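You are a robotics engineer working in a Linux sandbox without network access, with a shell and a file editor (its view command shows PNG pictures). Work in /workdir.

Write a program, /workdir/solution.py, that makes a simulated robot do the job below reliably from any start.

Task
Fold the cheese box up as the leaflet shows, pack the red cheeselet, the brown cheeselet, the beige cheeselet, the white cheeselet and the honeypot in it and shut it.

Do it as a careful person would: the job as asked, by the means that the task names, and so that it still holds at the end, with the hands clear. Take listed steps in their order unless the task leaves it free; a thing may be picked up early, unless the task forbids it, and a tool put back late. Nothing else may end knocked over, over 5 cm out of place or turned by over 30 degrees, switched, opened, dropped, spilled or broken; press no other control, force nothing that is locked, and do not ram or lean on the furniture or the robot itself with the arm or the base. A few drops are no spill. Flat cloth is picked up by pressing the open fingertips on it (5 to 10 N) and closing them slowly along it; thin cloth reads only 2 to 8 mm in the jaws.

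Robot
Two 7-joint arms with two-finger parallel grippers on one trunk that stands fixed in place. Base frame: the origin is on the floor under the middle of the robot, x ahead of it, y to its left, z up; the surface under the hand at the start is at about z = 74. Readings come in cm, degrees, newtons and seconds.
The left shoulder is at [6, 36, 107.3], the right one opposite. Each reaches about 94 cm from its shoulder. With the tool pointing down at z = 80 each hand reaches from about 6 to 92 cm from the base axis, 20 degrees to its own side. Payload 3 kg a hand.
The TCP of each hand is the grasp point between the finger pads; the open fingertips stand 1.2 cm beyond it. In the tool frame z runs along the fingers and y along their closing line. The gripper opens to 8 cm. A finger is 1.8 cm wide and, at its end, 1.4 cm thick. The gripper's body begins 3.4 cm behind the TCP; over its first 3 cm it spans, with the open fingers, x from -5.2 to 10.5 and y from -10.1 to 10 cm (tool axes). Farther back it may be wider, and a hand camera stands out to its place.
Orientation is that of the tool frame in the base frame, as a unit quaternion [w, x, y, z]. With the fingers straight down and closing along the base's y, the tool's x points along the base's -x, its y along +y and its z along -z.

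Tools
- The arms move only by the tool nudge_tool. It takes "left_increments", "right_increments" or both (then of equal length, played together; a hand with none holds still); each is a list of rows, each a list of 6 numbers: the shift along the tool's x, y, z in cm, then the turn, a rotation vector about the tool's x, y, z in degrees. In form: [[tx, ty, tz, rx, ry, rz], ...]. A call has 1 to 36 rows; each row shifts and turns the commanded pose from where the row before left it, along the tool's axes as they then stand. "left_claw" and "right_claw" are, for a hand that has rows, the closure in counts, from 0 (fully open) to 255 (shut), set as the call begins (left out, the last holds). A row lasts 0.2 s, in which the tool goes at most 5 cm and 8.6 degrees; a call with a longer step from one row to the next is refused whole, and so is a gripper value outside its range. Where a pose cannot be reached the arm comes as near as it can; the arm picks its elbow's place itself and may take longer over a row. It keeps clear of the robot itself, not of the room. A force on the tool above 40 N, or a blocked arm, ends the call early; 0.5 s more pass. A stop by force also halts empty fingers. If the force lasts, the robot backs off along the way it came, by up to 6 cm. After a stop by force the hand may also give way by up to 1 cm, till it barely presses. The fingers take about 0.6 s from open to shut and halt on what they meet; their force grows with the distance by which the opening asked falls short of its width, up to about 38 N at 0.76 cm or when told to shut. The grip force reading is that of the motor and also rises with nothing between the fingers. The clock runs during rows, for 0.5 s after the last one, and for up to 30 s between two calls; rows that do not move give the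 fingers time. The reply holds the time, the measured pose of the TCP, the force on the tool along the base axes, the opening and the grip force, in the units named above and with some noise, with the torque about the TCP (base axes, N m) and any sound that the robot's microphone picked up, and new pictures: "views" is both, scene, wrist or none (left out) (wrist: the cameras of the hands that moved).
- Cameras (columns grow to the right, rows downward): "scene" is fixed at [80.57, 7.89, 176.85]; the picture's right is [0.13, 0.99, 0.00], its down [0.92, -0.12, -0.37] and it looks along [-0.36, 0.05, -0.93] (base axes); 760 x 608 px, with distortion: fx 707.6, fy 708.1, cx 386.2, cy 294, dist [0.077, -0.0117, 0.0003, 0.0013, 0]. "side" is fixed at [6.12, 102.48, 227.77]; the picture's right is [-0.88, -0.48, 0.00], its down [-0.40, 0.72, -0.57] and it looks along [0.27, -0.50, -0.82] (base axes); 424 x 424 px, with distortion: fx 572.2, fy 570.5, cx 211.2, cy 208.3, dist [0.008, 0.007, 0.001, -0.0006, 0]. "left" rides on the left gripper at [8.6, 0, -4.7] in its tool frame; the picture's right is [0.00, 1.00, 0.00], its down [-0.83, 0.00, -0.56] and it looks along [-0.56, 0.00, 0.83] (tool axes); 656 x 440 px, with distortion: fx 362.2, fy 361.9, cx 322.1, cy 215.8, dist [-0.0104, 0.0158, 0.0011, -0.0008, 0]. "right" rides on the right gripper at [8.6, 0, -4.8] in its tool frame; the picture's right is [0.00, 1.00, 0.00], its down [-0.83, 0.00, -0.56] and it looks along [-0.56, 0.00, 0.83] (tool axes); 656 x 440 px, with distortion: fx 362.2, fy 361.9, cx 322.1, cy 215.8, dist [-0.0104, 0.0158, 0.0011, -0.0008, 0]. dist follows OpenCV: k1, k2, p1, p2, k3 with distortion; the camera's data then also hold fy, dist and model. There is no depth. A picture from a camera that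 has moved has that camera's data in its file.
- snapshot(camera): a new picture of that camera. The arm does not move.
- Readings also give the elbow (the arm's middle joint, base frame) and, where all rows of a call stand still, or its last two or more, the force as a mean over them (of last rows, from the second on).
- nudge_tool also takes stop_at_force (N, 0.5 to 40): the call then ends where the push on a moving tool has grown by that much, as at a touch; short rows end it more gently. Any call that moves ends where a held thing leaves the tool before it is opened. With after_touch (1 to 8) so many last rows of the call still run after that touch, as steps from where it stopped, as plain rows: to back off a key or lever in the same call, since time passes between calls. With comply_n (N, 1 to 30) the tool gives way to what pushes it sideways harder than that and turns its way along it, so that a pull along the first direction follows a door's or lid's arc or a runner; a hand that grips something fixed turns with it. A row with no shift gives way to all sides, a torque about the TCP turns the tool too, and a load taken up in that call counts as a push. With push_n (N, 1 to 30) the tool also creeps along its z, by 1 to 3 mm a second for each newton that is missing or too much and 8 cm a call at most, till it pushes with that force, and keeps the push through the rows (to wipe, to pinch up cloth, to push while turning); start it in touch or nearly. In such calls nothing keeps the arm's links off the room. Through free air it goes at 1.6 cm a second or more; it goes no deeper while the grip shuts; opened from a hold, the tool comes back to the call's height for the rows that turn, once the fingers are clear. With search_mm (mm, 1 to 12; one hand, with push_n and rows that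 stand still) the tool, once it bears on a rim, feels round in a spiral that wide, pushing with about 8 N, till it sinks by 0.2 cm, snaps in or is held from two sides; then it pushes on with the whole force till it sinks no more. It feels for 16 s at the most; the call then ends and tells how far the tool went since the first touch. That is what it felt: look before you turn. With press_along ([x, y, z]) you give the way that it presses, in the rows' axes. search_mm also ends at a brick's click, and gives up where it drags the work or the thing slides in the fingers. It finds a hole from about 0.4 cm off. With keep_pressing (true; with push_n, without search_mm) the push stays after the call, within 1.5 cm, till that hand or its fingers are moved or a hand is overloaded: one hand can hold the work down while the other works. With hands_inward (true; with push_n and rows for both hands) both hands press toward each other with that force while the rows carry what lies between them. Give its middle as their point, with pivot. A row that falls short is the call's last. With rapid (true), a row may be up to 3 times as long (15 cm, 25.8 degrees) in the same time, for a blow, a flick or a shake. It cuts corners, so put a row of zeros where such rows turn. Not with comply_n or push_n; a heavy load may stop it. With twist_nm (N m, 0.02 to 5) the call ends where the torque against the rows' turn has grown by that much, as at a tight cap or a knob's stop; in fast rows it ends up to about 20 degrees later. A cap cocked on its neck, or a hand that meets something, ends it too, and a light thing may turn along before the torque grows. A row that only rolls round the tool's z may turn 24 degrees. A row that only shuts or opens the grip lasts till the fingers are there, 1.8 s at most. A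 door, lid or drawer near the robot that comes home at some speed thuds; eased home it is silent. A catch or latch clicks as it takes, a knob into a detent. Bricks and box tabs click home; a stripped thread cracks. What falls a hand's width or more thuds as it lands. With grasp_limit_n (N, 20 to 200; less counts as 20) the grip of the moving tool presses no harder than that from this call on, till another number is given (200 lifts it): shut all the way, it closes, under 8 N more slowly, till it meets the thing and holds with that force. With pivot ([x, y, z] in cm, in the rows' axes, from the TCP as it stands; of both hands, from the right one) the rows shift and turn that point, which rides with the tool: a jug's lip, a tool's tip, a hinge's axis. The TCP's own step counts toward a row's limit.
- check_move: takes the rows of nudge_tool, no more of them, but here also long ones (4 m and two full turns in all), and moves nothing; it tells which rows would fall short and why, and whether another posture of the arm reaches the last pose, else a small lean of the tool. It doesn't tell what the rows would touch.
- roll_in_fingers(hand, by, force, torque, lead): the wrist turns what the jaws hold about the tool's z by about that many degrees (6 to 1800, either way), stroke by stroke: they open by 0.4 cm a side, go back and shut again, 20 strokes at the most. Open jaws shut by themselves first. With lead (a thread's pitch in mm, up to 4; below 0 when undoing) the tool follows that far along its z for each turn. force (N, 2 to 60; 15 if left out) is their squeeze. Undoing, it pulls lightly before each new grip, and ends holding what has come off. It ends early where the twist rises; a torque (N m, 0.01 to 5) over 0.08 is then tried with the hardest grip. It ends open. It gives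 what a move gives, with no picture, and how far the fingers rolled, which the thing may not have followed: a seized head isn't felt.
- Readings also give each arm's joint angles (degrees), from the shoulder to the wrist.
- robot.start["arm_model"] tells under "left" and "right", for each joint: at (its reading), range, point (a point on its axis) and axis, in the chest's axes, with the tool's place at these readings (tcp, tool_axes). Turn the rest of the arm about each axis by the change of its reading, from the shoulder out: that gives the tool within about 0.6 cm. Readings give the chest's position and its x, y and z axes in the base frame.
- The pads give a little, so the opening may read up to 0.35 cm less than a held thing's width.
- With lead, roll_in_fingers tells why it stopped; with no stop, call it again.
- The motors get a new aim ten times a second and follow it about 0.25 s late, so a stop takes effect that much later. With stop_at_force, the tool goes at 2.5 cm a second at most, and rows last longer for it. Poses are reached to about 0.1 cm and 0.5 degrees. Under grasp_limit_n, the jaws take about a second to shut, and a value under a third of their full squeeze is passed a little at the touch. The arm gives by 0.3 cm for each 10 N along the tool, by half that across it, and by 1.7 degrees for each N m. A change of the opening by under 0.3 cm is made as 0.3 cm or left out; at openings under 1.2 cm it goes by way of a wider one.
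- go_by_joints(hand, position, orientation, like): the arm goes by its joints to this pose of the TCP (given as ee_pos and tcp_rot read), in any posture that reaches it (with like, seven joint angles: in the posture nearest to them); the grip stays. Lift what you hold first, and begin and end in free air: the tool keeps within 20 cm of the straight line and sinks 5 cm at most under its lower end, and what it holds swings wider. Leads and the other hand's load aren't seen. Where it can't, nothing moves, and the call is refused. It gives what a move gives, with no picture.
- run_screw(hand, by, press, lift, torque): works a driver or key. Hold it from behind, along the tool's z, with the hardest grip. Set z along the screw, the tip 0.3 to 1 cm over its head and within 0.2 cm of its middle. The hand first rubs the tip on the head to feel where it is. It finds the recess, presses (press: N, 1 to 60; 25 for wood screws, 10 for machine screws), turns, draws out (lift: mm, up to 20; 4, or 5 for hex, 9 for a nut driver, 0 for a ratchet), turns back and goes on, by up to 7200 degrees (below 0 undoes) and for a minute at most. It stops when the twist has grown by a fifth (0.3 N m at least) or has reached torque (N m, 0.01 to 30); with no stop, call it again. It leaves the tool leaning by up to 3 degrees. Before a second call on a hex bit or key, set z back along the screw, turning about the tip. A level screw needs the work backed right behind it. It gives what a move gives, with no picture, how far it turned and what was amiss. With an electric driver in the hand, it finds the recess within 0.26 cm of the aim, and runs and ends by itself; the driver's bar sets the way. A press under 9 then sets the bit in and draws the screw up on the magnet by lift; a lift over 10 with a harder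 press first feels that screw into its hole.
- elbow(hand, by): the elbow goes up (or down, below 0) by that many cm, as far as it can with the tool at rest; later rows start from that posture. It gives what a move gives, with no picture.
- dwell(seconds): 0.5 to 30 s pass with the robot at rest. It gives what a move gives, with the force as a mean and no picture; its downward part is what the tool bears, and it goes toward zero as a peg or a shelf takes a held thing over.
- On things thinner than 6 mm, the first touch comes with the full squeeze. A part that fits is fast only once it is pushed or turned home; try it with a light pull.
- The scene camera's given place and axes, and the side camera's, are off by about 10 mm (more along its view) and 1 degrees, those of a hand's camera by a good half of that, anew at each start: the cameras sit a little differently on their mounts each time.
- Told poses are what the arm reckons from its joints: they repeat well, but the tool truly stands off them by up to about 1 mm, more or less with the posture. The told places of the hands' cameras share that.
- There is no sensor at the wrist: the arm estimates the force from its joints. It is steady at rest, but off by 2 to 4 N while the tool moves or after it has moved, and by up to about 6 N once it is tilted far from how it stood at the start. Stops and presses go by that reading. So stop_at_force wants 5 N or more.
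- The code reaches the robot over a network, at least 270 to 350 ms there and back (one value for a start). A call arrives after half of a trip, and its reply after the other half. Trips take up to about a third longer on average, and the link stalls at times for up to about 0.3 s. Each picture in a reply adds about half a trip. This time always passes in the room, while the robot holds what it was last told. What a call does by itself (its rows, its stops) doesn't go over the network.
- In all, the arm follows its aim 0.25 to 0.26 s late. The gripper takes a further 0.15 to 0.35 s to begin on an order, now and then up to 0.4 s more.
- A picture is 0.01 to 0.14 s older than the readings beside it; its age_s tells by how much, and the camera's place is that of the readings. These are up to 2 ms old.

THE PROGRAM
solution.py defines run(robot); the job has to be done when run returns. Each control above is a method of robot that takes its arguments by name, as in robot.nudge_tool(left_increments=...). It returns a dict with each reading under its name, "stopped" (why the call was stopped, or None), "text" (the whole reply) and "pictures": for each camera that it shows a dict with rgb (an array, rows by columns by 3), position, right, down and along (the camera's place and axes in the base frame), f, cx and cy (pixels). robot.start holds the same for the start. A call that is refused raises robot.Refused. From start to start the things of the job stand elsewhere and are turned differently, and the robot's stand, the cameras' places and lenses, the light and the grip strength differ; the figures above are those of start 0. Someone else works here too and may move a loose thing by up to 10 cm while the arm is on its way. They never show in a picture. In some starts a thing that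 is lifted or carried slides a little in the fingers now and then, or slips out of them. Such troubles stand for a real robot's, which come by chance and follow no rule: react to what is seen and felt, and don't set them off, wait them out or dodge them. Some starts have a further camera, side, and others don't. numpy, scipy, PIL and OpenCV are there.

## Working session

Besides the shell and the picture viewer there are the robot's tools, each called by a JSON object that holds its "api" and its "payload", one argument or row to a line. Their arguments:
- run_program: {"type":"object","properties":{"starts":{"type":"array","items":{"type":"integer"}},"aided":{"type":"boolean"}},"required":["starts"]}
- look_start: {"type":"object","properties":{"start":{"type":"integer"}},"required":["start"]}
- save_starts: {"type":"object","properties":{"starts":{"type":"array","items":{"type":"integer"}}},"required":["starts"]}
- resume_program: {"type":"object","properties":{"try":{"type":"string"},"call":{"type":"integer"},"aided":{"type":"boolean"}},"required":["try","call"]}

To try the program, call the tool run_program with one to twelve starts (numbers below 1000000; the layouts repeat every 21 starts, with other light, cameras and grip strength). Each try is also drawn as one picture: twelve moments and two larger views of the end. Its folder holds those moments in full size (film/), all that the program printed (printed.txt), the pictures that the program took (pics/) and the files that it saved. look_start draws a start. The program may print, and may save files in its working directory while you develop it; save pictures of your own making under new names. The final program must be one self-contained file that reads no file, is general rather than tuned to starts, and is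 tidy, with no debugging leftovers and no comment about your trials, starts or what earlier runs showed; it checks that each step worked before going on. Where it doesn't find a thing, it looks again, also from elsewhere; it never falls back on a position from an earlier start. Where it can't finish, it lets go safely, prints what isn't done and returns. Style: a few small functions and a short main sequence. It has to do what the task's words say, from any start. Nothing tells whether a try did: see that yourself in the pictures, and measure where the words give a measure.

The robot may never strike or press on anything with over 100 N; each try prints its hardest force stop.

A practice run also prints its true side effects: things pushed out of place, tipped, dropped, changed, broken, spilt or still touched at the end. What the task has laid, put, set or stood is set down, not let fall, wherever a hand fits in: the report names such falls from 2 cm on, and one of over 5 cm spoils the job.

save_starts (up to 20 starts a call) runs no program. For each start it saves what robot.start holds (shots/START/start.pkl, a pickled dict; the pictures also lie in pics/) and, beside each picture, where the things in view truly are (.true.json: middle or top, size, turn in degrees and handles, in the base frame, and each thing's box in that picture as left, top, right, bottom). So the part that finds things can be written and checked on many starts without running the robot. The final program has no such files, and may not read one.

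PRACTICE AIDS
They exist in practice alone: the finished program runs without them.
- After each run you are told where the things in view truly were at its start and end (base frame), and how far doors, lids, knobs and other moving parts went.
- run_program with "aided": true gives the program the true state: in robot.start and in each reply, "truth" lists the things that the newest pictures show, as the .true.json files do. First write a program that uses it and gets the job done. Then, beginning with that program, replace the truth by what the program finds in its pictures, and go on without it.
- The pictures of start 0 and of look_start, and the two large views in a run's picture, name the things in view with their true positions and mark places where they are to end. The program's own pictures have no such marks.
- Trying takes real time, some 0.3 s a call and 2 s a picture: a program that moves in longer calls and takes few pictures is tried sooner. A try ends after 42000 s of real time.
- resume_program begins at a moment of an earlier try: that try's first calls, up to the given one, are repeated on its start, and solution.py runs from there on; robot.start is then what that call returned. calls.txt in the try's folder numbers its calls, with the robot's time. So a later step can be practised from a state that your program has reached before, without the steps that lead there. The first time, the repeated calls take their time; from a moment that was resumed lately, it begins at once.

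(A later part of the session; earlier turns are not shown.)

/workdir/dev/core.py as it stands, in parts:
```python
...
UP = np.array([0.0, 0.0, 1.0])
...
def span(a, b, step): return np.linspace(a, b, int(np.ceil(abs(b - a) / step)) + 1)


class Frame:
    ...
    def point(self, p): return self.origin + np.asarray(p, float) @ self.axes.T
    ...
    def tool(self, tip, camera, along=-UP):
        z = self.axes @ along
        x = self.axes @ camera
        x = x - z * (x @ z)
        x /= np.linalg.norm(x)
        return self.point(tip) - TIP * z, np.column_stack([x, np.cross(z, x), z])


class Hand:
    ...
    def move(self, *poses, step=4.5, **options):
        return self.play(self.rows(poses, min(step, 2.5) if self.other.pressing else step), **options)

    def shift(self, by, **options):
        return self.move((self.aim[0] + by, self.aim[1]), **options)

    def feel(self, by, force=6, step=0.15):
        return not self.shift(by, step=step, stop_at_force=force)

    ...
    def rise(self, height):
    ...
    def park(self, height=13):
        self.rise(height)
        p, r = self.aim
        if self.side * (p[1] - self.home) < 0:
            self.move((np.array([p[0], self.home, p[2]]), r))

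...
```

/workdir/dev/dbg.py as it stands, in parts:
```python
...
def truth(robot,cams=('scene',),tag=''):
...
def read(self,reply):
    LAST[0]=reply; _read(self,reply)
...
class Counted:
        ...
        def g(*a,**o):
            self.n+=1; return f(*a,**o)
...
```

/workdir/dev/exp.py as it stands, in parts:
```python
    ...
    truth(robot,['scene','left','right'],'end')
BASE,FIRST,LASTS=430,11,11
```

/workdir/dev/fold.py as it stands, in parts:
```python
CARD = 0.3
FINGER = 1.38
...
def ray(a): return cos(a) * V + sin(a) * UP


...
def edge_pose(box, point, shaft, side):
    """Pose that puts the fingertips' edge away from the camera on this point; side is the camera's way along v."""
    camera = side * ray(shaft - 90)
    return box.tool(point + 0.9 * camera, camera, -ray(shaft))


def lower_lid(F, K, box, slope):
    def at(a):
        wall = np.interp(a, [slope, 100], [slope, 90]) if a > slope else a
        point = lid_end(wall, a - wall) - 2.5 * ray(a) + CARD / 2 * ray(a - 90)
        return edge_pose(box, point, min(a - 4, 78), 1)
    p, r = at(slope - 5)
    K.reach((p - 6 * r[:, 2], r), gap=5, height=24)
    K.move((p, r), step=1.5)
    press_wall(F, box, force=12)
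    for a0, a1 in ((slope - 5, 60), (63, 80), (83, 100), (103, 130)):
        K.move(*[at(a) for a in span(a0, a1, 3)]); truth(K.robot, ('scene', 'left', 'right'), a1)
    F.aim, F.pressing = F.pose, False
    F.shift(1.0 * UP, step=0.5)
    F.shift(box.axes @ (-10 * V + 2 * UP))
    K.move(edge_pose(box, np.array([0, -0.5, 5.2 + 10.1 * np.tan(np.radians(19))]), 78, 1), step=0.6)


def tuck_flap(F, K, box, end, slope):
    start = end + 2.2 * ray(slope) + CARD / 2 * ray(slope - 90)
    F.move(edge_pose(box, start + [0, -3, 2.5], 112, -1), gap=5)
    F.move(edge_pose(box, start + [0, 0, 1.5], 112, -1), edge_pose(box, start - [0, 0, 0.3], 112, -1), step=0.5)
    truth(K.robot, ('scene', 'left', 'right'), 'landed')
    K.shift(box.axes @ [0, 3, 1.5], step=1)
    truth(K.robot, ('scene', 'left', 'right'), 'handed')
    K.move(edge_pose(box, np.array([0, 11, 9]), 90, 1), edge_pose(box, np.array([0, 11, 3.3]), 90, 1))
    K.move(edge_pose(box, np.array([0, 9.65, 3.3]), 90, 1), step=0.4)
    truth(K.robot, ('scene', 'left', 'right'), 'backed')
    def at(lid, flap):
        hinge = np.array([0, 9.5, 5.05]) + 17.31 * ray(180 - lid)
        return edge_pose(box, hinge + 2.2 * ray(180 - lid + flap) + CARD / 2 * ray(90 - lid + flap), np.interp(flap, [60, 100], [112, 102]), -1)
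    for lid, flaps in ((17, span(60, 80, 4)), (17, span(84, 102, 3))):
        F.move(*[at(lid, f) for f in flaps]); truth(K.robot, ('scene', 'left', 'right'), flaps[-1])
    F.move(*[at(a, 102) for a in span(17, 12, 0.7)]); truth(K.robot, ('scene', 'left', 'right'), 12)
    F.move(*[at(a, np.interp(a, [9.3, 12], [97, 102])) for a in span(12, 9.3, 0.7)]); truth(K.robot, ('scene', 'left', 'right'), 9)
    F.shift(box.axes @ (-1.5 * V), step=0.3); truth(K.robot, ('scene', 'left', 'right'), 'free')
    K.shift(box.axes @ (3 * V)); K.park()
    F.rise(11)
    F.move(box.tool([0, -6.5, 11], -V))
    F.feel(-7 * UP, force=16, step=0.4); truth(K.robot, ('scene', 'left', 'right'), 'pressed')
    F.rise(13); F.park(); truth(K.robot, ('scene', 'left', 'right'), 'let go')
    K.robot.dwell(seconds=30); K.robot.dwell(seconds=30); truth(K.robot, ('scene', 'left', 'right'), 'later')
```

```bash
cd /workdir && dev/cl 170 | sed -E 's/ (FW|IW|WT|LFE|RFE|LS|RS|LBE|RBE|LLW|RLW)=[0-9.]+//g; s/ g5.0.//; s/ g4.9.//' | paste - - - | cut -c1-220
```

```text
RES STAGE 11 probe call 430	 TRUTH box [53.0, 4.8, 74.1] 6.0 0 BW=90.3 LID=70.6 FLAP=51.2	t951.5 R 5 tip [0.03 -10.27 8.75] F [1.35 0.36 1. ] oF [0.41 1.97 0. ] 
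 TRUTH 56 [53.0, 5.1, 74.1] 6.0 0 BW=90.6 LID=71.1 FLAP=52.9	RES rho 2.79 off 0.12	t954.0 R 2 tip [0.06 -10.16 8.6 ] F [-0.32 -0.17 0.9 ] oF [0.42 2.07 0.3 ] 
 TRUTH 60 [53.0, 5.1, 74.1] 6.0 0 BW=90.5 LID=71.1 FLAP=56.6	RES rho 2.78 off 0.06	t956.2 R 2 tip [0.05 -10.11 8.43] F [0.51 0.05 0.3 ] oF [0.3 1.88 0.1 ] 
 TRUTH 64 [53.0, 5.1, 74.1] 6.0 0 BW=90.3 LID=71.4 FLAP=59.6	RES rho 2.85 off 0.19	t958.6 R 2 tip [0.02 -9.94 8.31] F [0.97 -0.3 1. ] oF [0.5 2.86 0.1 ] 
 TRUTH 68 [52.9, 5.1, 74.1] 6.0 0 BW=90.2 LID=71.5 FLAP=63.0	RES rho 2.80 off 0.09	t961.0 R 2 tip [0.03 -9.85 8.19] F [-0.58 -0.74 1.6 ] oF [0.48 2.66 -0.1 ] 
 TRUTH 72 [53.0, 5.1, 74.2] 6.0 0 BW=90.2 LID=71.6 FLAP=66.1	RES rho 2.82 off 0.13	t963.3 R 2 tip [0.01 -9.64 8.09] F [0.47 -0.35 1.2 ] oF [-0.05 2.42 0.9 ] 
 TRUTH 76 [53.0, 5.1, 74.2] 6.0 0 BW=90.2 LID=71.3 FLAP=71.8	RES rho 2.76 off 0.11	t965.6 R 2 tip [0.03 -9.53 7.98] F [0.94 -1.61 1.8 ] oF [0.22 3.09 0.5 ] 
 TRUTH 80 [53.0, 5.1, 74.2] 6.0 0 BW=90.2 LID=71.4 FLAP=74.2	RES rho 2.77 off 0.16	t967.9 R 2 tip [0.06 -9.44 7.96] F [-0.43 -2.17 2.4 ] oF [0.54 3.26 0. ] 
 TRUTH 84 [53.0, 5.1, 74.2] 6.0 0 BW=90.2 LID=71.3 FLAP=77.2	RES rho 2.73 off 0.17	t970.2 R 2 tip [0.05 -9.25 7.8 ] F [0.52 -1.76 1.5 ] oF [0.62 3.05 0.1 ] 
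 TRUTH 88 [53.0, 5.1, 74.2] 6.0 0 BW=90.2 LID=71.4 FLAP=81.0	RES rho 2.77 off 0.11	t972.5 R 2 tip [0.04 -9.13 7.78] F [-0.47 -1.56 0.1 ] oF [0.58 3.56 0.8 ] 
 TRUTH 92 [53.0, 5.1, 74.1] 6.0 0 BW=90.4 LID=73.2 FLAP=79.8	RES rho 2.16 off 0.18	t974.8 R 2 tip [0.01 -8.92 7.7 ] F [-0.71 -2.94 0.4 ] oF [0.64 4.16 0.4 ] 
 TRUTH 96 [53.0, 5.1, 74.1] 6.0 0 BW=90.3 LID=76.4 FLAP=76.2	RES rho 1.24 off 0.13	t977.1 R 2 tip [0.07 -8.83 7.63] F [0.43 -3.56 2.5 ] oF [0.77 5.45 0.5 ] 
 TRUTH 100 [53.0, 5.1, 74.1] 6.0 0 BW=90.2 LID=77.5 FLAP=75.5	RES rho 0.95 off 0.11	t979.6 R 2 tip [0.06 -8.74 7.63] F [-0.16 -5.31 2.1 ] oF [0.68 6.46 0.3 ] 
 TRUTH 104 [53.0, 5.2, 74.1] 6.0 0 BW=89.8 LID=78.7 FLAP=74.1	RES rho 0.73 off 0.12	RES END call 471
 TRUTH end [53.0, 5.2, 74.1] 6.0 0 BW=89.8 LID=78.7 FLAP=74.1		
```

```bash
cd /workdir && python3 - <<'E'
s=open('dev/fold.py').read()
i=s.index('def tuck_flap')
s=s[:i]+'''def nail_pose(box, point, shaft, gap=2):
    """Pose that puts the outer edge of the finger nearer the lid on this point."""
    return box.tool(point - (FINGER + gap / 2) * ray(shaft - 90), -U, -ray(shaft))


def tuck_flap(F, K, box, end, slope):
    T = lambda tag: truth(K.robot, ('left', 'right'), tag)
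    start = end + 2.6 * ray(slope) + CARD / 2 * ray(slope - 90)
    F.aim = F.pose
    F.move(nail_pose(box, start + [0, -8, 4], 115), gap=2)
    F.move(nail_pose(box, start + [0, 0, 1.5], 115), nail_pose(box, start - [0, 0, 0.4], 115), step=0.5)
    T('landed')
    K.shift(box.axes @ [0, 3, 1.5], step=1)
    K.move(edge_pose(box, np.array([0, 11, 9]), 90, 1), edge_pose(box, np.array([0, 11, 3.3]), 90, 1))
    K.move(edge_pose(box, np.array([0, 9.3, 3.3]), 90, 1), step=0.4)
    T('backed')
    def at(lid, flap):
        hinge = np.array([0, 9.45, 5.05]) + 17.31 * ray(180 - lid)
        return nail_pose(box, hinge + 2.6 * ray(180 - lid + flap) + CARD / 2 * ray(90 - lid + flap), 115)
    for f in (70, 80, 88, 96, 102):
        F.move(at(18, f), step=0.15); T(f)
    F.move(*[at(a, 102) for a in span(18, 14, 0.7)]); T(14)
    F.move(*[at(a, np.interp(a, [11.5, 14], [98, 102])) for a in span(14, 11.5, 0.7)]); T(11.5)
    F.shift(box.axes @ (-1.5 * V), step=0.3); T('free')
    K.shift(box.axes @ (3 * V)); K.park()
    F.rise(12)
    F.move(box.tool([0, -6.5, 12], -U), gap=0)
    F.feel(-8 * UP, force=16, step=0.4); T('pressed')
    F.rise(13); F.park(); truth(K.robot, ('scene', 'left', 'right'), 'let go')
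    K.robot.dwell(seconds=30); K.robot.dwell(seconds=30); truth(K.robot, ('scene', 'left', 'right'), 'later')
'''
open('dev/fold.py','w').write(s)
E
sed -i 's/430,11,11/410,10,10/' dev/exp.py; dev/mk; cat > dev/c2 <<'E'
#!/bin/bash
/workdir/dev/cl 200 | sed -E 's/ (FW|IW|WT|LFE|RFE|LS|RS|LBE|RBE|LLW|RLW)=[0-9.]+//g; s/ g[0-9.]+//' | tr '\n' '~' | sed 's/~ TRUTH/ |/g' | tr '~' '\n' | cut -c1-190
E
chmod +x dev/c2
```

```text
(no output)
```

{"api": "resume_program", "payload": {
  "try": "062_start15",
  "call": 410,
  "aided": true
}}

```text
start 15: the program ran to its end; ended at 1059 s after 62 calls; force stops 0; side effects: none; picture: runs/064_start15/film.png
truly, at the start (base frame, cm): cheese box middle [51.5, 5.8, 74.1], turned 3.0 degrees; red cheeselet middle [44.6, 47.6, 75.2], turned 106.0 degrees; cheese box inside top [51.5, 6.0, 74.3], turned 3.0 degrees; brown cheeselet middle [63.6, 48.2, 75.2], turned 24.0 degrees; beige cheeselet middle [75.3, 31.6, 75.2], turned 150.0 degrees; white cheeselet middle [60.9, -23.9, 75.2], turned -144.0 degrees; honeypot middle [79.2, -22.6, 75.5], turned 165.0 degrees; cheese box wall top middle [52.1, -8.6, 74.1], turned to -0.0 degrees (shut 90.0, open 0.0); cheese box front wall middle [52.0, -5.8, 74.1], turned to -0.0 degrees (shut 90.0, open 0.0); cheese box inner wall middle [52.2, -11.3, 74.1], turned to 0.0 degrees (shut 90.0, open 0.0); cheese box left front ear middle [40.9, -6.4, 74.1], turned to -0.0 degrees (shut 90.0, open 0.0); cheese box left lid wing middle [40.4, 28.4, 74.1], turned to 0.0 degrees (shut 90.0, open 0.0); cheese box left side middle [40.4, 5.3, 74.1], turned to 0.0 degrees (shut 90.0, open 0.0); cheese box right front ear middle [63.1, -5.4, 74.1], turned to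 -0.0 degrees (shut 90.0, open 0.0); cheese box lid middle [50.5, 28.5, 74.1], turned to 0.0 degrees (shut 90.0, open 0.0); cheese box lid flap middle [50.0, 39.1, 74.1], turned to 0.0 degrees (shut 90.0, open 0.0)
truly, at the end (base frame, cm): cheese box middle [53.0, 5.5, 74.1], turned 6.0 degrees; red cheeselet middle [44.6, 47.6, 75.2], turned 106.0 degrees; cheese box inside top [52.9, 5.7, 74.3], turned 6.0 degrees; brown cheeselet middle [63.6, 48.2, 75.2], turned 24.0 degrees; beige cheeselet middle [75.3, 31.6, 75.2], turned 150.0 degrees; white cheeselet middle [60.9, -23.9, 75.2], turned -144.0 degrees; honeypot middle [79.2, -22.6, 75.5], turned 165.0 degrees; cheese box wall top middle [53.9, -3.3, 79.1], turned to 86.5 degrees (shut 90.0, open 0.0); cheese box front wall middle [53.9, -3.6, 76.6], turned to 89.4 degrees (shut 90.0, open 0.0); cheese box inner wall middle [53.8, -2.9, 76.7], turned to 92.7 degrees (shut 90.0, open 0.0); cheese box lid middle [51.7, 17.6, 86.4], turned to 44.6 degrees (shut 90.0, open 0.0); cheese box right lid wing middle [60.1, 16.5, 86.7], turned to 88.1 degrees (shut 90.0, open 0.0); cheese box lid flap middle [51.9, 15.5, 96.0], turned to 61.0 degrees (shut 90.0, open 0.0); cheese box back wall middle [51.8, 16.3, 76.0], turned to 47.5 degrees (shut 90.0, open 0.0); cheese box left lid wing middle [43.7, 14.8, 86.7], turned to 89.0 degrees (shut 90.0, open 0.0); cheese box left side middle [44.3, 4.6, 76.6], turned to 89.1 degrees (shut 90.0, open 0.0)
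truly, parts that move: cheese box wall top turns from 90 (shut) to 0 (open) degrees: -0 at the start, -0 to 86.5 on the way, 86.5 at the end; cheese box front wall turns from 90 (shut) to 0 (open) degrees: -0 at the start, -0 to 89.6 on the way, 89.4 at the end; cheese box inner wall turns from 90 (shut) to 0 (open) degrees: 0 at the start, 0 to 96.7 on the way, 92.7 at the end; cheese box left front ear turns from 90 (shut) to 0 (open) degrees: -0 at the start, -0 to 89.6 on the way, 89.6 at the end; cheese box left lid wing turns from 90 (shut) to 0 (open) degrees: 0 at the start, 0 to 89 on the way, 89 at the end; cheese box left side turns from 90 (shut) to 0 (open) degrees: 0 at the start, 0 to 89.1 on the way, 89.1 at the end; cheese box right front ear turns from 90 (shut) to 0 (open) degrees: -0 at the start, -0 to -0 on the way, -0 at the end; cheese box lid turns from 90 (shut) to 0 (open) degrees: 0 at the start, -0.9 to 79.1 on the way, 44.6 at the end
```

```bash
cd /workdir && dev/c2
```

```text
RES STAGE 10 tuck call 410 | box [53.1, 4.6, 74.1] 6.0 0 BW=90.7 LID=68.3 FLAP=51.2 | box [53.1, 4.6, 74.1] 6.0 0 BW=90.7 LID=68.3 FLAP=51.2 | lid [53.1, 4.6, 74.1] 6.0 0 BW=90.7 LID=68.3 FL
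RES end [-0. -7.12 11.2 ] dir -149.70434581153518
t938.4 R 11 tip [0.07 -19.58 12.99] F [-0.41 -0.06 0.8 ] oF [1.37 0.56 1. ] 
t943.5 R 21 tip [0.03 -11.65 8.65] F [0.33 0.27 1. ] oF [1.46 0.45 0.2 ]  | landed [53.0, 4.6, 74.2] 6.0 0 BW=90.7 LID=69.6 FLAP=51.4
t946.2 L 4 tip [-0.12 3.98 9.84] F [1.53 0.24 0.9 ] oF [0.29 -0.13 1.1 ] 
t948.0 L 4 tip [0.03 11.9 3.36] F [-0.9 0.09 0. ] oF [-0.76 0.38 1.2 ] 
t949.8 L 5 tip [-0.01 10.23 3.19] F [0.25 1.38 0.9 ] oF [-0.06 -0.6 1.7 ]  | backed [53.1, 4.5, 74.2] 6.0 0 BW=90.4 LID=68.3 FLAP=58.7
t953.8 R 10 tip [-0.01 -11.08 7.38] F [-0.4 -1.87 1. ] oF [0.07 1.6 0.2 ]  | 70 [53.1, 4.5, 74.1] 6.0 0 BW=90.2 LID=70.1 FLAP=78.3
t956.5 R 4 tip [0.02 -10.7 7.11] F [-0.12 -2.1 1.8 ] oF [0.72 2.04 -0.8 ]  | 80 [53.1, 4.5, 74.2] 6.0 0 BW=90.2 LID=70.3 FLAP=86.3
t959.0 R 3 tip [0.06 -10.42 6.96] F [-0.14 -2.3 1.9 ] oF [0.81 1.93 -0.7 ]  | 88 [53.1, 4.6, 74.1] 6.0 0 BW=90.2 LID=70.4 FLAP=92.6
t961.5 R 3 tip [0.05 -10.1 6.85] F [-0.68 -2.64 2.3 ] oF [0.84 2.22 -0.4 ]  | 96 [53.1, 4.6, 74.1] 6.0 0 BW=90.1 LID=70.5 FLAP=98.5
t963.8 R 2 tip [0.04 -9.79 6.77] F [-0.69 -2.74 2.5 ] oF [0.53 2.16 -0.1 ]  | 102 [53.1, 4.6, 74.1] 6.0 0 BW=90.2 LID=70.5 FLAP=104.4
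t967.1 R 7 tip [0.04 -9.93 5.59] F [-0.9 -2.82 1.5 ] oF [0.73 2.14 -0.6 ]  | 14 [53.1, 4.6, 74.1] 6.0 0 BW=90.3 LID=74.3 FLAP=105.0
t970.0 R 5 tip [0.01 -10.16 4.83] F [1.48 -1.26 1.4 ] oF [0.59 1.75 -0.4 ]  | 11.5 [53.1, 4.5, 74.2] 6.0 0 BW=90.3 LID=77.1 FLAP=102.0
t973.3 R 6 tip [0.05 -11.67 4.9 ] F [0.51 0.05 0.7 ] oF [0.55 0.44 0.3 ]  | free [53.1, 4.3, 74.1] 6.0 0 BW=88.2 LID=78.3 FLAP=77.1
t975.4 L 1 tip [0.01 13.16 3.31] F [0.12 0.19 2. ] oF [0.55 1.45 1.2 ] 
t976.8 L 3 tip [0. 13.21 12.9 ] F [0.72 0.13 -0.5 ] oF [1.98 1.6 1.2 ] 
t979.3 L 8 tip [3.52 45.29 13.02] F [0.36 -0.44 0.4 ] oF [-0.26 1.33 0.1 ] 
t980.6 R 2 tip [-0.02 -11.58 12. ] F [1.5 -0.06 1.3 ] oF [0.32 0.17 0.5 ] 
t982.0 R 3 tip [0.04 -6.65 11.93] F [0.88 0.71 -0.6 ] oF [1.69 -0.18 0.4 ] 
t987.3 R 21 tip [0.04 -6.5 5.18] F [-1.24 -1.28 5.2 ] oF [1.37 -0.35 1.2 ] STOP  | pressed [53.0, 5.5, 74.1] 6.0 0 BW=47.5 LID=44.6
t989.6 R 2 tip [0.04 -6.64 12.78] F [0.05 0.5 0.3 ] oF [0.79 -1.09 1.2 ] 
t992.7 R 7 tip [-2.88 -34.61 12.77] F [-0.36 0.44 0.9 ] oF [0.05 -0.51 0.9 ]  | let go [53.0, 5.5, 74.1] 6.0 0 BW=47.5 LID=44.6 FLAP=61.0 | later [53.0, 5.5, 74.1] 6.0 0 BW=47.5 LID=44.6 FLA
RES END call 469 | end [53.0, 5.5, 74.1] 6.0 0 BW=47.5 LID=44.6 FLAP=61.0
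```

```bash
cd /workdir && python3 - <<'E'
s=open('dev/fold.py').read()
i=s.index('def nail_pose')
s=s[:i]+'''def pad_pose(box, point, lean=20, gap=5):
    """Pose that puts the pad edge of the finger farther from the lid on this point."""
    return box.tool(point + gap / 2 * ray(lean), -U, -ray(90 + lean))


def tuck_flap(F, K, box, end, slope):
    T = lambda tag: truth(K.robot, ('left', 'right'), tag)
    start = end + 2.3 * ray(slope) + CARD / 2 * ray(slope - 90)
    F.aim = F.pose
    F.move(pad_pose(box, start + [0, -11, 4]), gap=5)
    F.move(pad_pose(box, start + [0, 0, 2]), pad_pose(box, start - [0, 0, 0.4]), step=0.5)
    T('landed')
    K.shift(box.axes @ [0, 4, 1.5], step=1)
    K.move(edge_pose(box, np.array([0, 12, 10]), 80, 1), edge_pose(box, np.array([0, 11, 3.3]), 80, 1))
    K.move(edge_pose(box, np.array([0, 9.3, 3.3]), 80, 1), step=0.4)
    T('backed')
    def at(lid, flap):
        hinge = np.array([0, 9.35, 5.05]) + 17.31 * ray(180 - lid)
        return pad_pose(box, hinge + 2.5 * ray(180 - lid + flap) + CARD / 2 * ray(90 - lid + flap))
    for f in (70, 85, 98):
        F.move(at(18, f), step=0.15); T(f)
    F.move(*[at(a, 98) for a in span(18, 14, 0.7)]); T(14)
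    F.move(*[at(a, np.interp(a, [11, 14], [95, 98])) for a in span(14, 11, 0.7)]); T(11)
    F.shift(box.axes @ (-1.8 * V), step=0.3); T('free')
    K.shift(box.axes @ (3 * V)); K.park()
    F.feel(-4 * UP, force=10, step=0.3); T('pressed')
    F.shift(1.5 * UP, step=0.3); T('eased')
    F.rise(13); F.park(); truth(K.robot, ('scene', 'left', 'right'), 'let go')
    K.robot.dwell(seconds=30); K.robot.dwell(seconds=30); truth(K.robot, ('scene', 'left', 'right'), 'later')
'''
s=s.replace("min(a - 4, 78), 1)","min(a - 4, 50), 1)").replace("np.array([0, -0.5, 5.2 + 10.1 * np.tan(np.radians(19))]), 78, 1)","np.array([0, 1, 5.2 + 8.15 * np.tan(np.radians(19))]), 50, 1)")
s=s.replace('''    for a0, a1 in ((slope - 5, 60), (63, 80), (83, 100), (103, 130)):
        K.move(*[at(a) for a in span(a0, a1, 3)]); truth(K.robot, ('scene', 'left', 'right'), a1)''','''    K.move(*[at(a) for a in span(slope - 5, 132, 3)])''')
open('dev/fold.py','w').write(s)
E
sed -i 's/410,10,10/376,9,10/' dev/exp.py; dev/mk
```

```text
(no output)
```

{"api": "resume_program", "payload": {
  "try": "061_start15",
  "call": 376,
  "aided": true
}}

```text
start 15: the program ran to its end; ended at 1045 s after 76 calls; force stops 0; side effects: none; picture: runs/065_start15/film.png
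truly, at the start (base frame, cm): cheese box middle [51.5, 5.8, 74.1], turned 3.0 degrees; red cheeselet middle [44.6, 47.6, 75.2], turned 106.0 degrees; cheese box inside top [51.5, 6.0, 74.3], turned 3.0 degrees; brown cheeselet middle [63.6, 48.2, 75.2], turned 24.0 degrees; beige cheeselet middle [75.3, 31.6, 75.2], turned 150.0 degrees; white cheeselet middle [60.9, -23.9, 75.2], turned -144.0 degrees; honeypot middle [79.2, -22.6, 75.5], turned 165.0 degrees; cheese box wall top middle [52.1, -8.6, 74.1], turned to -0.0 degrees (shut 90.0, open 0.0); cheese box front wall middle [52.0, -5.8, 74.1], turned to -0.0 degrees (shut 90.0, open 0.0); cheese box inner wall middle [52.2, -11.3, 74.1], turned to 0.0 degrees (shut 90.0, open 0.0); cheese box left front ear middle [40.9, -6.4, 74.1], turned to -0.0 degrees (shut 90.0, open 0.0); cheese box left lid wing middle [40.4, 28.4, 74.1], turned to 0.0 degrees (shut 90.0, open 0.0); cheese box left side middle [40.4, 5.3, 74.1], turned to 0.0 degrees (shut 90.0, open 0.0); cheese box right front ear middle [63.1, -5.4, 74.1], turned to -0.0 degrees (shut 90.0, open 0.0); cheese box lid middle [50.5, 28.5, 74.1], turned to 0.0 degrees (shut 90.0, open 0.0); cheese box lid flap middle [50.0, 39.1, 74.1], turned to 0.0 degrees (shut 90.0, open 0.0)
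truly, at the end (base frame, cm): cheese box middle [53.3, 3.6, 74.2], turned 5.0 degrees; red cheeselet middle [44.6, 47.6, 75.2], turned 106.0 degrees; cheese box inside top [53.3, 3.8, 74.3], turned 5.0 degrees; brown cheeselet middle [63.6, 48.2, 75.2], turned 24.0 degrees; beige cheeselet middle [75.3, 31.6, 75.2], turned 150.0 degrees; white cheeselet middle [60.9, -23.9, 75.2], turned -144.0 degrees; honeypot middle [79.2, -22.6, 75.5], turned 165.0 degrees; cheese box wall top middle [54.1, -5.2, 79.1], turned to 82.5 degrees (shut 90.0, open 0.0); cheese box front wall middle [54.2, -5.6, 76.6], turned to 89.4 degrees (shut 90.0, open 0.0); cheese box lid flap middle [54.0, -4.3, 79.4], turned to 90.9 degrees (shut 90.0, open 0.0); cheese box inner wall middle [54.1, -4.8, 76.7], turned to 96.6 degrees (shut 90.0, open 0.0); cheese box lid middle [53.2, 4.4, 80.2], turned to 85.5 degrees (shut 90.0, open 0.0); cheese box left lid wing middle [45.1, 3.1, 78.4], turned to 88.8 degrees (shut 90.0, open 0.0); cheese box left side middle [44.7, 2.8, 76.6], turned to 88.9 degrees (shut 90.0, open 0.0); cheese box right lid wing middle [61.5, 4.6, 78.4], turned to 88.0 degrees (shut 90.0, open 0.0); cheese box right side middle [62.0, 4.4, 76.6], turned to 88.9 degrees (shut 90.0, open 0.0)
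truly, parts that move: cheese box wall top turns from 90 (shut) to 0 (open) degrees: -0 at the start, -0 to 82.5 on the way, 82.5 at the end; cheese box front wall turns from 90 (shut) to 0 (open) degrees: -0 at the start, -0 to 89.8 on the way, 89.4 at the end; cheese box inner wall turns from 90 (shut) to 0 (open) degrees: 0 at the start, 0 to 96.7 on the way, 96.6 at the end; cheese box left front ear turns from 90 (shut) to 0 (open) degrees: -0 at the start, -0 to 89.6 on the way, 89.6 at the end; cheese box left lid wing turns from 90 (shut) to 0 (open) degrees: 0 at the start, 0 to 89 on the way, 88.8 at the end; cheese box left side turns from 90 (shut) to 0 (open) degrees: 0 at the start, 0 to 89 on the way, 88.9 at the end; cheese box right front ear turns from 90 (shut) to 0 (open) degrees: -0 at the start, -0 to -0 on the way, -0 at the end; cheese box lid turns from 90 (shut) to 0 (open) degrees: 0 at the start, -0.9 to 85.5 on the way, 85.5 at the end
```

```bash
cd /workdir && dev/c2 | tail -n +9
```

```text
t907.0 R 4 tip [0.09 -8. 5.74] F [-1.96 0.57 13.3 ] oF [1.42 -1.03 2.3 ] 
t915.2 L 36 tip [-0.12 0.15 15.45] F [2.01 1.23 1.6 ] oF [-1.67 0.45 13. ] 
t916.7 R 3 tip [0.07 -8.01 6.29] F [1.36 0.58 0.8 ] oF [1.56 0.67 2.3 ] 
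t918.9 R 3 tip [0.03 -17.92 8.32] F [1.51 1.17 0.7 ] oF [1.87 0.74 1.4 ] 
t922.6 L 14 tip [-0.08 1.81 7.36] F [1.39 -1.33 3.9 ] oF [1.51 1.17 0.7 ] 
RES STAGE 10 tuck call 395 | box [53.1, 4.8, 74.1] 5.0 0 BW=90.6 LID=74.9 FLAP=51.1 | box [53.1, 4.8, 74.1] 5.0 0 BW=90.6 LID=74.8 FLAP=51.1 | lid [53.1, 4.8, 74.1] 5.0 0 BW=90.6 LID=74.8 FL
RES end [-0. -7.62 9.4 ] dir -144.95572544019117
t930.5 R 11 tip [-0.02 -18.32 13.01] F [0.33 0.37 0.8 ] oF [1.58 -0.34 3.8 ] 
t936.9 R 28 tip [0. -7.26 8.53] F [-0.28 0.23 1.5 ] oF [1.34 -0.72 3.1 ]  | landed [53.1, 4.8, 74.1] 5.0 0 BW=90.6 LID=76.2 FLAP=51.1
t939.8 L 5 tip [-0.15 6.07 8.8 ] F [1.3 -0.11 1.6 ] oF [0.26 -0.42 1.7 ] 
t941.9 L 6 tip [0.01 11.99 3.13] F [1.27 -0.41 1.5 ] oF [0.36 -0.43 1. ] 
t943.8 L 5 tip [-0.05 10.39 3. ] F [0.64 2.75 -0.2 ] oF [0.63 -0.86 0.9 ]  | backed [53.2, 4.9, 74.1] 5.0 0 BW=89.3 LID=75.9 FLAP=56.1
t947.3 R 8 tip [-0.02 -6.47 9.32] F [-0.09 -1. 1.5 ] oF [0.7 3.45 -0.2 ]  | 70 [53.2, 4.7, 74.1] 5.0 0 BW=86.0 LID=75.5 FLAP=70.5
t950.1 R 5 tip [-0.02 -5.96 8.89] F [0.39 -0.13 1.2 ] oF [0.83 3.74 -0.2 ]  | 85 [53.2, 4.7, 74.1] 5.0 0 BW=85.7 LID=75.7 FLAP=83.0
t952.8 R 4 tip [0.06 -5.46 8.66] F [-0.7 -3.45 1.7 ] oF [0.98 4.33 -0.3 ]  | 98 [53.2, 4.7, 74.1] 5.0 0 BW=85.5 LID=75.9 FLAP=93.0
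t956.2 R 7 tip [0.04 -5.57 7.54] F [1.02 -3.3 1.5 ] oF [0.82 4.75 -0.2 ]  | 14 [53.2, 4.8, 74.1] 5.0 0 BW=86.1 LID=79.6 FLAP=93.6
t959.4 R 6 tip [-0.01 -5.79 6.65] F [1.07 -1.5 3.2 ] oF [0.86 4.04 -0.2 ]  | 11 [53.2, 4.8, 74.1] 5.0 0 BW=86.5 LID=83.1 FLAP=91.2
t962.6 R 7 tip [-0.03 -7.47 6.63] F [0.06 0.7 1.4 ] oF [0.83 1.43 0.5 ]  | free [53.3, 3.7, 74.1] 5.0 0 BW=86.5 LID=83.5 FLAP=91.1
t964.8 L 1 tip [0. 13.26 3.07] F [0.88 -0.28 1.8 ] oF [-1.03 0.79 0.8 ] 
t966.3 L 3 tip [-0.08 13.27 12.91] F [0.23 0.38 0.2 ] oF [-0.79 0.17 1. ] 
t968.8 L 8 tip [2.86 45.04 13.08] F [1.39 -0.22 0.4 ] oF [0.21 0.08 0.9 ] 
t970.5 R 14 tip [0.06 -7.51 6.2 ] F [0.82 1.33 2.5 ] oF [-0.09 0.11 0.3 ] STOP  | pressed [53.3, 3.6, 74.1] 5.0 0 LID=85.5 FLAP=90.9
t973.7 R 6 tip [0.04 -7.56 7.7 ] F [-0.55 0.55 0.7 ] oF [0.11 0.09 0.4 ]  | eased [53.3, 3.6, 74.2] 5.0 0 LID=85.5 FLAP=90.9
t976.1 R 2 tip [-0.02 -7.53 13. ] F [-0.18 1.42 -0.7 ] oF [0.91 0.02 0.5 ] 
t978.2 R 6 tip [-2.39 -34.39 13.1 ] F [0.26 1.78 0.6 ] oF [0.99 1.02 1.1 ]  | let go [53.3, 3.6, 74.2] 5.0 0 LID=85.5 FLAP=90.9 | later [53.3, 3.6, 74.2] 5.0 0 LID=85.5 FLAP=90.9
RES END call 449 | end [53.3, 3.6, 74.2] 5.0 0 LID=85.5 FLAP=90.9
```

```bash
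cd /workdir && cp solution.py dev/proto_065.py && python3 - <<'E'
import json,glob,numpy as np
for s in range(20):
    T={}
    for f in glob.glob(f'shots/{s}/pics/*.true.json')+glob.glob(f'shots/{s+21}/pics/*.true.json')[:0]:
        t=json.load(open(f)); t=t if isinstance(t,list) else t.get('things',t)
        for x in t: T[x['name']]=x
    b=T.get('cheese box',{})
    its=[T.get(n) for n in ('red cheeselet','brown cheeselet','beige cheeselet','white cheeselet','honeypot')]
    P=np.array([i['centre'][:2] for i in its if i])
    d=np.linalg.norm(P[:,None]-P[None],axis=2)+99*np.eye(len(P))
    reach=np.minimum(np.hypot(P[:,0]-6,P[:,1]-36),np.hypot(P[:,0]-6,P[:,1]+36)).max()
    print(s,b.get('centre'),b.get('yaw'),' '.join('(%d,%d)'%tuple(i['centre'][:2]) if i else '-' for i in its),'dmin %.1f reach %d'%(d.min(),reach),[n for n in T if not n.startswith('cheese box') and 'cheeselet' not in n and n!='honeypot'])
E
cat dev/vis.py | head -40; cat dev/top.py | head -30; grep -n "def drag" -A22 runs/034_start15/solution.py; grep -n -i "drag" -A6 runs/034_start15/log.txt | cut -c1-150 | head -30
```

```text
0 [51.2, 13.1, 74.1] 37.0 (65,31) (47,51) (68,39) (49,-19) (64,-20) dmin 9.1 reach 62 []
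1 [73.4, 0.7, 74.1] 169.0 (57,19) (94,27) (68,36) (47,-11) (49,-37) dmin 20.4 reach 88 []
2 [61.6, -8.0, 74.1] 98.0 (62,25) (73,35) (64,42) (62,-36) (80,-35) dmin 11.7 reach 74 []
3 [58.7, 12.5, 74.1] 175.0 (39,18) (65,58) (58,37) (39,-28) (41,2) dmin 15.8 reach 63 ['box leaflet']
4 [63.4, 10.8, 74.1] 178.0 (76,33) (72,46) (50,33) (77,-29) (55,-26) dmin 14.0 reach 71 []
5 [63.0, -3.7, 74.1] -179.0 (56,29) (33,11) (65,27) (49,-39) (36,-44) dmin 9.3 reach 60 []
6 [56.6, 7.7, 74.1] 117.0 (56,54) (40,32) (69,47) (47,-32) (60,-25) dmin 14.4 reach 64 ['green cash chest']
7 [61.2, 8.2, 74.1] -165.0 (42,0) (90,23) (51,33) (70,-33) (60,-35) dmin 10.1 reach 85 []
8 [65.2, 14.3, 74.1] -174.0 (85,23) (72,46) (89,32) (48,-15) (71,-33) dmin 10.1 reach 83 []
9 [69.8, 7.5, 74.1] 177.0 (64,46) (42,34) (39,22) (43,-35) (59,-29) dmin 12.5 reach 59 []
10 [57.8, 5.3, 74.1] 133.0 (69,46) (56,41) (70,31) (69,-37) (62,-24) dmin 13.6 reach 64 []
11 [63.8, 6.3, 74.1] -172.0 (61,37) (69,32) (89,20) (51,-30) (70,-44) dmin 9.7 reach 84 []
12 [64.5, 24.9, 74.1] 96.0 (52,48) (68,60) (68,46) (75,-17) (37,-9) dmin 14.2 reach 71 []
13 [48.6, -4.4, 74.1] -64.0 (69,42) (46,24) (70,27) (69,-42) (54,-28) dmin 15.1 reach 64 []
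14 [63.0, 19.9, 74.1] 120.0 (56,40) (82,38) (47,52) (83,-38) (67,-23) dmin 14.9 reach 77 []
15 [51.5, 5.8, 74.1] 3.0 (44,47) (63,48) (75,31) (60,-23) (79,-22) dmin 18.3 reach 74 []
16 [57.7, -15.8, 74.1] -34.0 (54,25) (66,24) (93,25) (76,-35) (70,-47) dmin 12.3 reach 88 []
17 [66.1, 8.7, 74.1] 164.0 (69,39) (39,17) (52,44) (55,-32) (89,-31) dmin 17.5 reach 84 []
18 [50.7, 10.7, 74.1] 126.0 (82,25) (62,37) (71,28) (58,-26) (69,-23) dmin 11.5 reach 77 ['box leaflet']
19 [63.4, 24.0, 74.1] 53.0 (92,29) (89,48) (76,51) (81,-19) (55,-3) dmin 13.0 reach 86 []
import cv2,numpy as np,json
def loadpic(p):
    d=json.load(open(p.replace('.png','.json'))); d['rgb']=cv2.imread(p)[:,:,::-1].copy(); return d
def project(c,P):
    P=np.asarray(P,float)-np.array(c['position'])
    z=P@np.array(c['along']); x=P@np.array(c['right'])/z; y=P@np.array(c['down'])/z
    k1,k2,p1,p2,k3=c.get('dist',[0]*5); r2=x*x+y*y; g=1+r2*(k1+r2*(k2+r2*k3))
    return np.stack([c['cx']+c['f']*(x*g+2*p1*x*y+p2*(r2+2*x*x)),c['cy']+c.get('fy',c['f'])*(y*g+p1*(r2+2*y*y)+2*p2*x*y)],-1)
def rect(c,o,yaw,ur,vr,s,z=74.3):
    u,v=np.meshgrid(np.arange(ur[0],ur[1],1/s),np.arange(vr[1],vr[0],-1/s))
    a=np.radians(yaw)
    P=np.stack([o[0]+u*np.cos(a)-v*np.sin(a),o[1]+u*np.sin(a)+v*np.cos(a),0*u+z],-1)
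    m=project(c,P).astype(np.float32)
    return cv2.remap(c['rgb'],m[...,0],m[...,1],cv2.INTER_LINEAR)
import sys; sys.path.insert(0,'dev')
from vis import *; from mont import mont
import pickle
def top(n,cam='scene'):
    c=pickle.load(open(f'shots/{n}/start.pkl','rb'))['pictures'][cam]
    s=2.6
    im=rect(c,(0,0),-90,(-75,75),(0,125),s,74.0)[:,:,::-1].copy()
    for x in range(20,125,20):
        cv2.line(im,(0,int((125-x)*s)),(im.shape[1],int((125-x)*s)),(255,255,0),1); cv2.putText(im,str(x),(2,int((125-x)*s)-2),0,0.4,(0,255,255),1)
    for y in (-40,0,40):
        cv2.line(im,(int((75-y)*s),0),(int((75-y)*s),im.shape[0]),(255,255,0),1)
    cv2.putText(im,str(n),(340,25),0,0.8,(0,255,255),2)
    return im
cv2.imwrite('dev/a.png',mont([top(n) for n in range(0,12)],4))
cv2.imwrite('dev/b.png',mont([top(n) for n in range(12,20)],4))
264:def drag(hand, box, goal, at, camera, force=10):
265-    hold(hand, box, at, camera, force=force)
266-    p, r = hand.aim
267-    q, m = box.local(p), box.axes.T @ r
268-    angle = np.degrees(Rotation.from_matrix(goal.axes @ box.axes.T).as_rotvec()[2])
269-    way = [(p + (goal.point(q) - p) * t, turn(UP, angle * t) @ r) for t in np.linspace(0, 1, 12)[1:]]
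270-    hand.move(*way, step=1.2, push_n=force)
271-    hand.rise(7)
272-def tbox(robot):
273-    b=truth(robot,['scene','left','right'],'box')['cheese box']; y=b['yaw']
274-    FR[0]=Frame([*b['centre'][:2],74.0],[cos(y),sin(y),0],[-sin(y),cos(y),0]); return FR[0]
275-def run(robot):
276-    global TR
277-    K,F=Hand(robot,'left'),Hand(robot,'right'); L,R=K,F; K.other,F.other=F,K
278-    box=Frame([51.6,5.8,74.0],[cos(2.7),sin(2.7),0],[-sin(2.7),cos(2.7),0]); FR[0]=box
279-    W=[F]
280-    TR=lambda tag:truth(robot,[W[0].name],tag)
281-    K.park()
282-    F.move(box.tool([0,-8.8,7],-U),gap=0); F.feel(-2.5*UP,force=15); TR('pressed'); F.play(STILL*4,push_n=20); TR('20N'); F.pressing=True
283-    F.park(); F.spread(); K.spread()
284-    goal=Frame([50,-6,74.0],[cos(20),sin(20),0],[-sin(20),cos(20),0])
285-    drag(K,box,goal,(0,21),U)
286-    box=tbox(robot)
```

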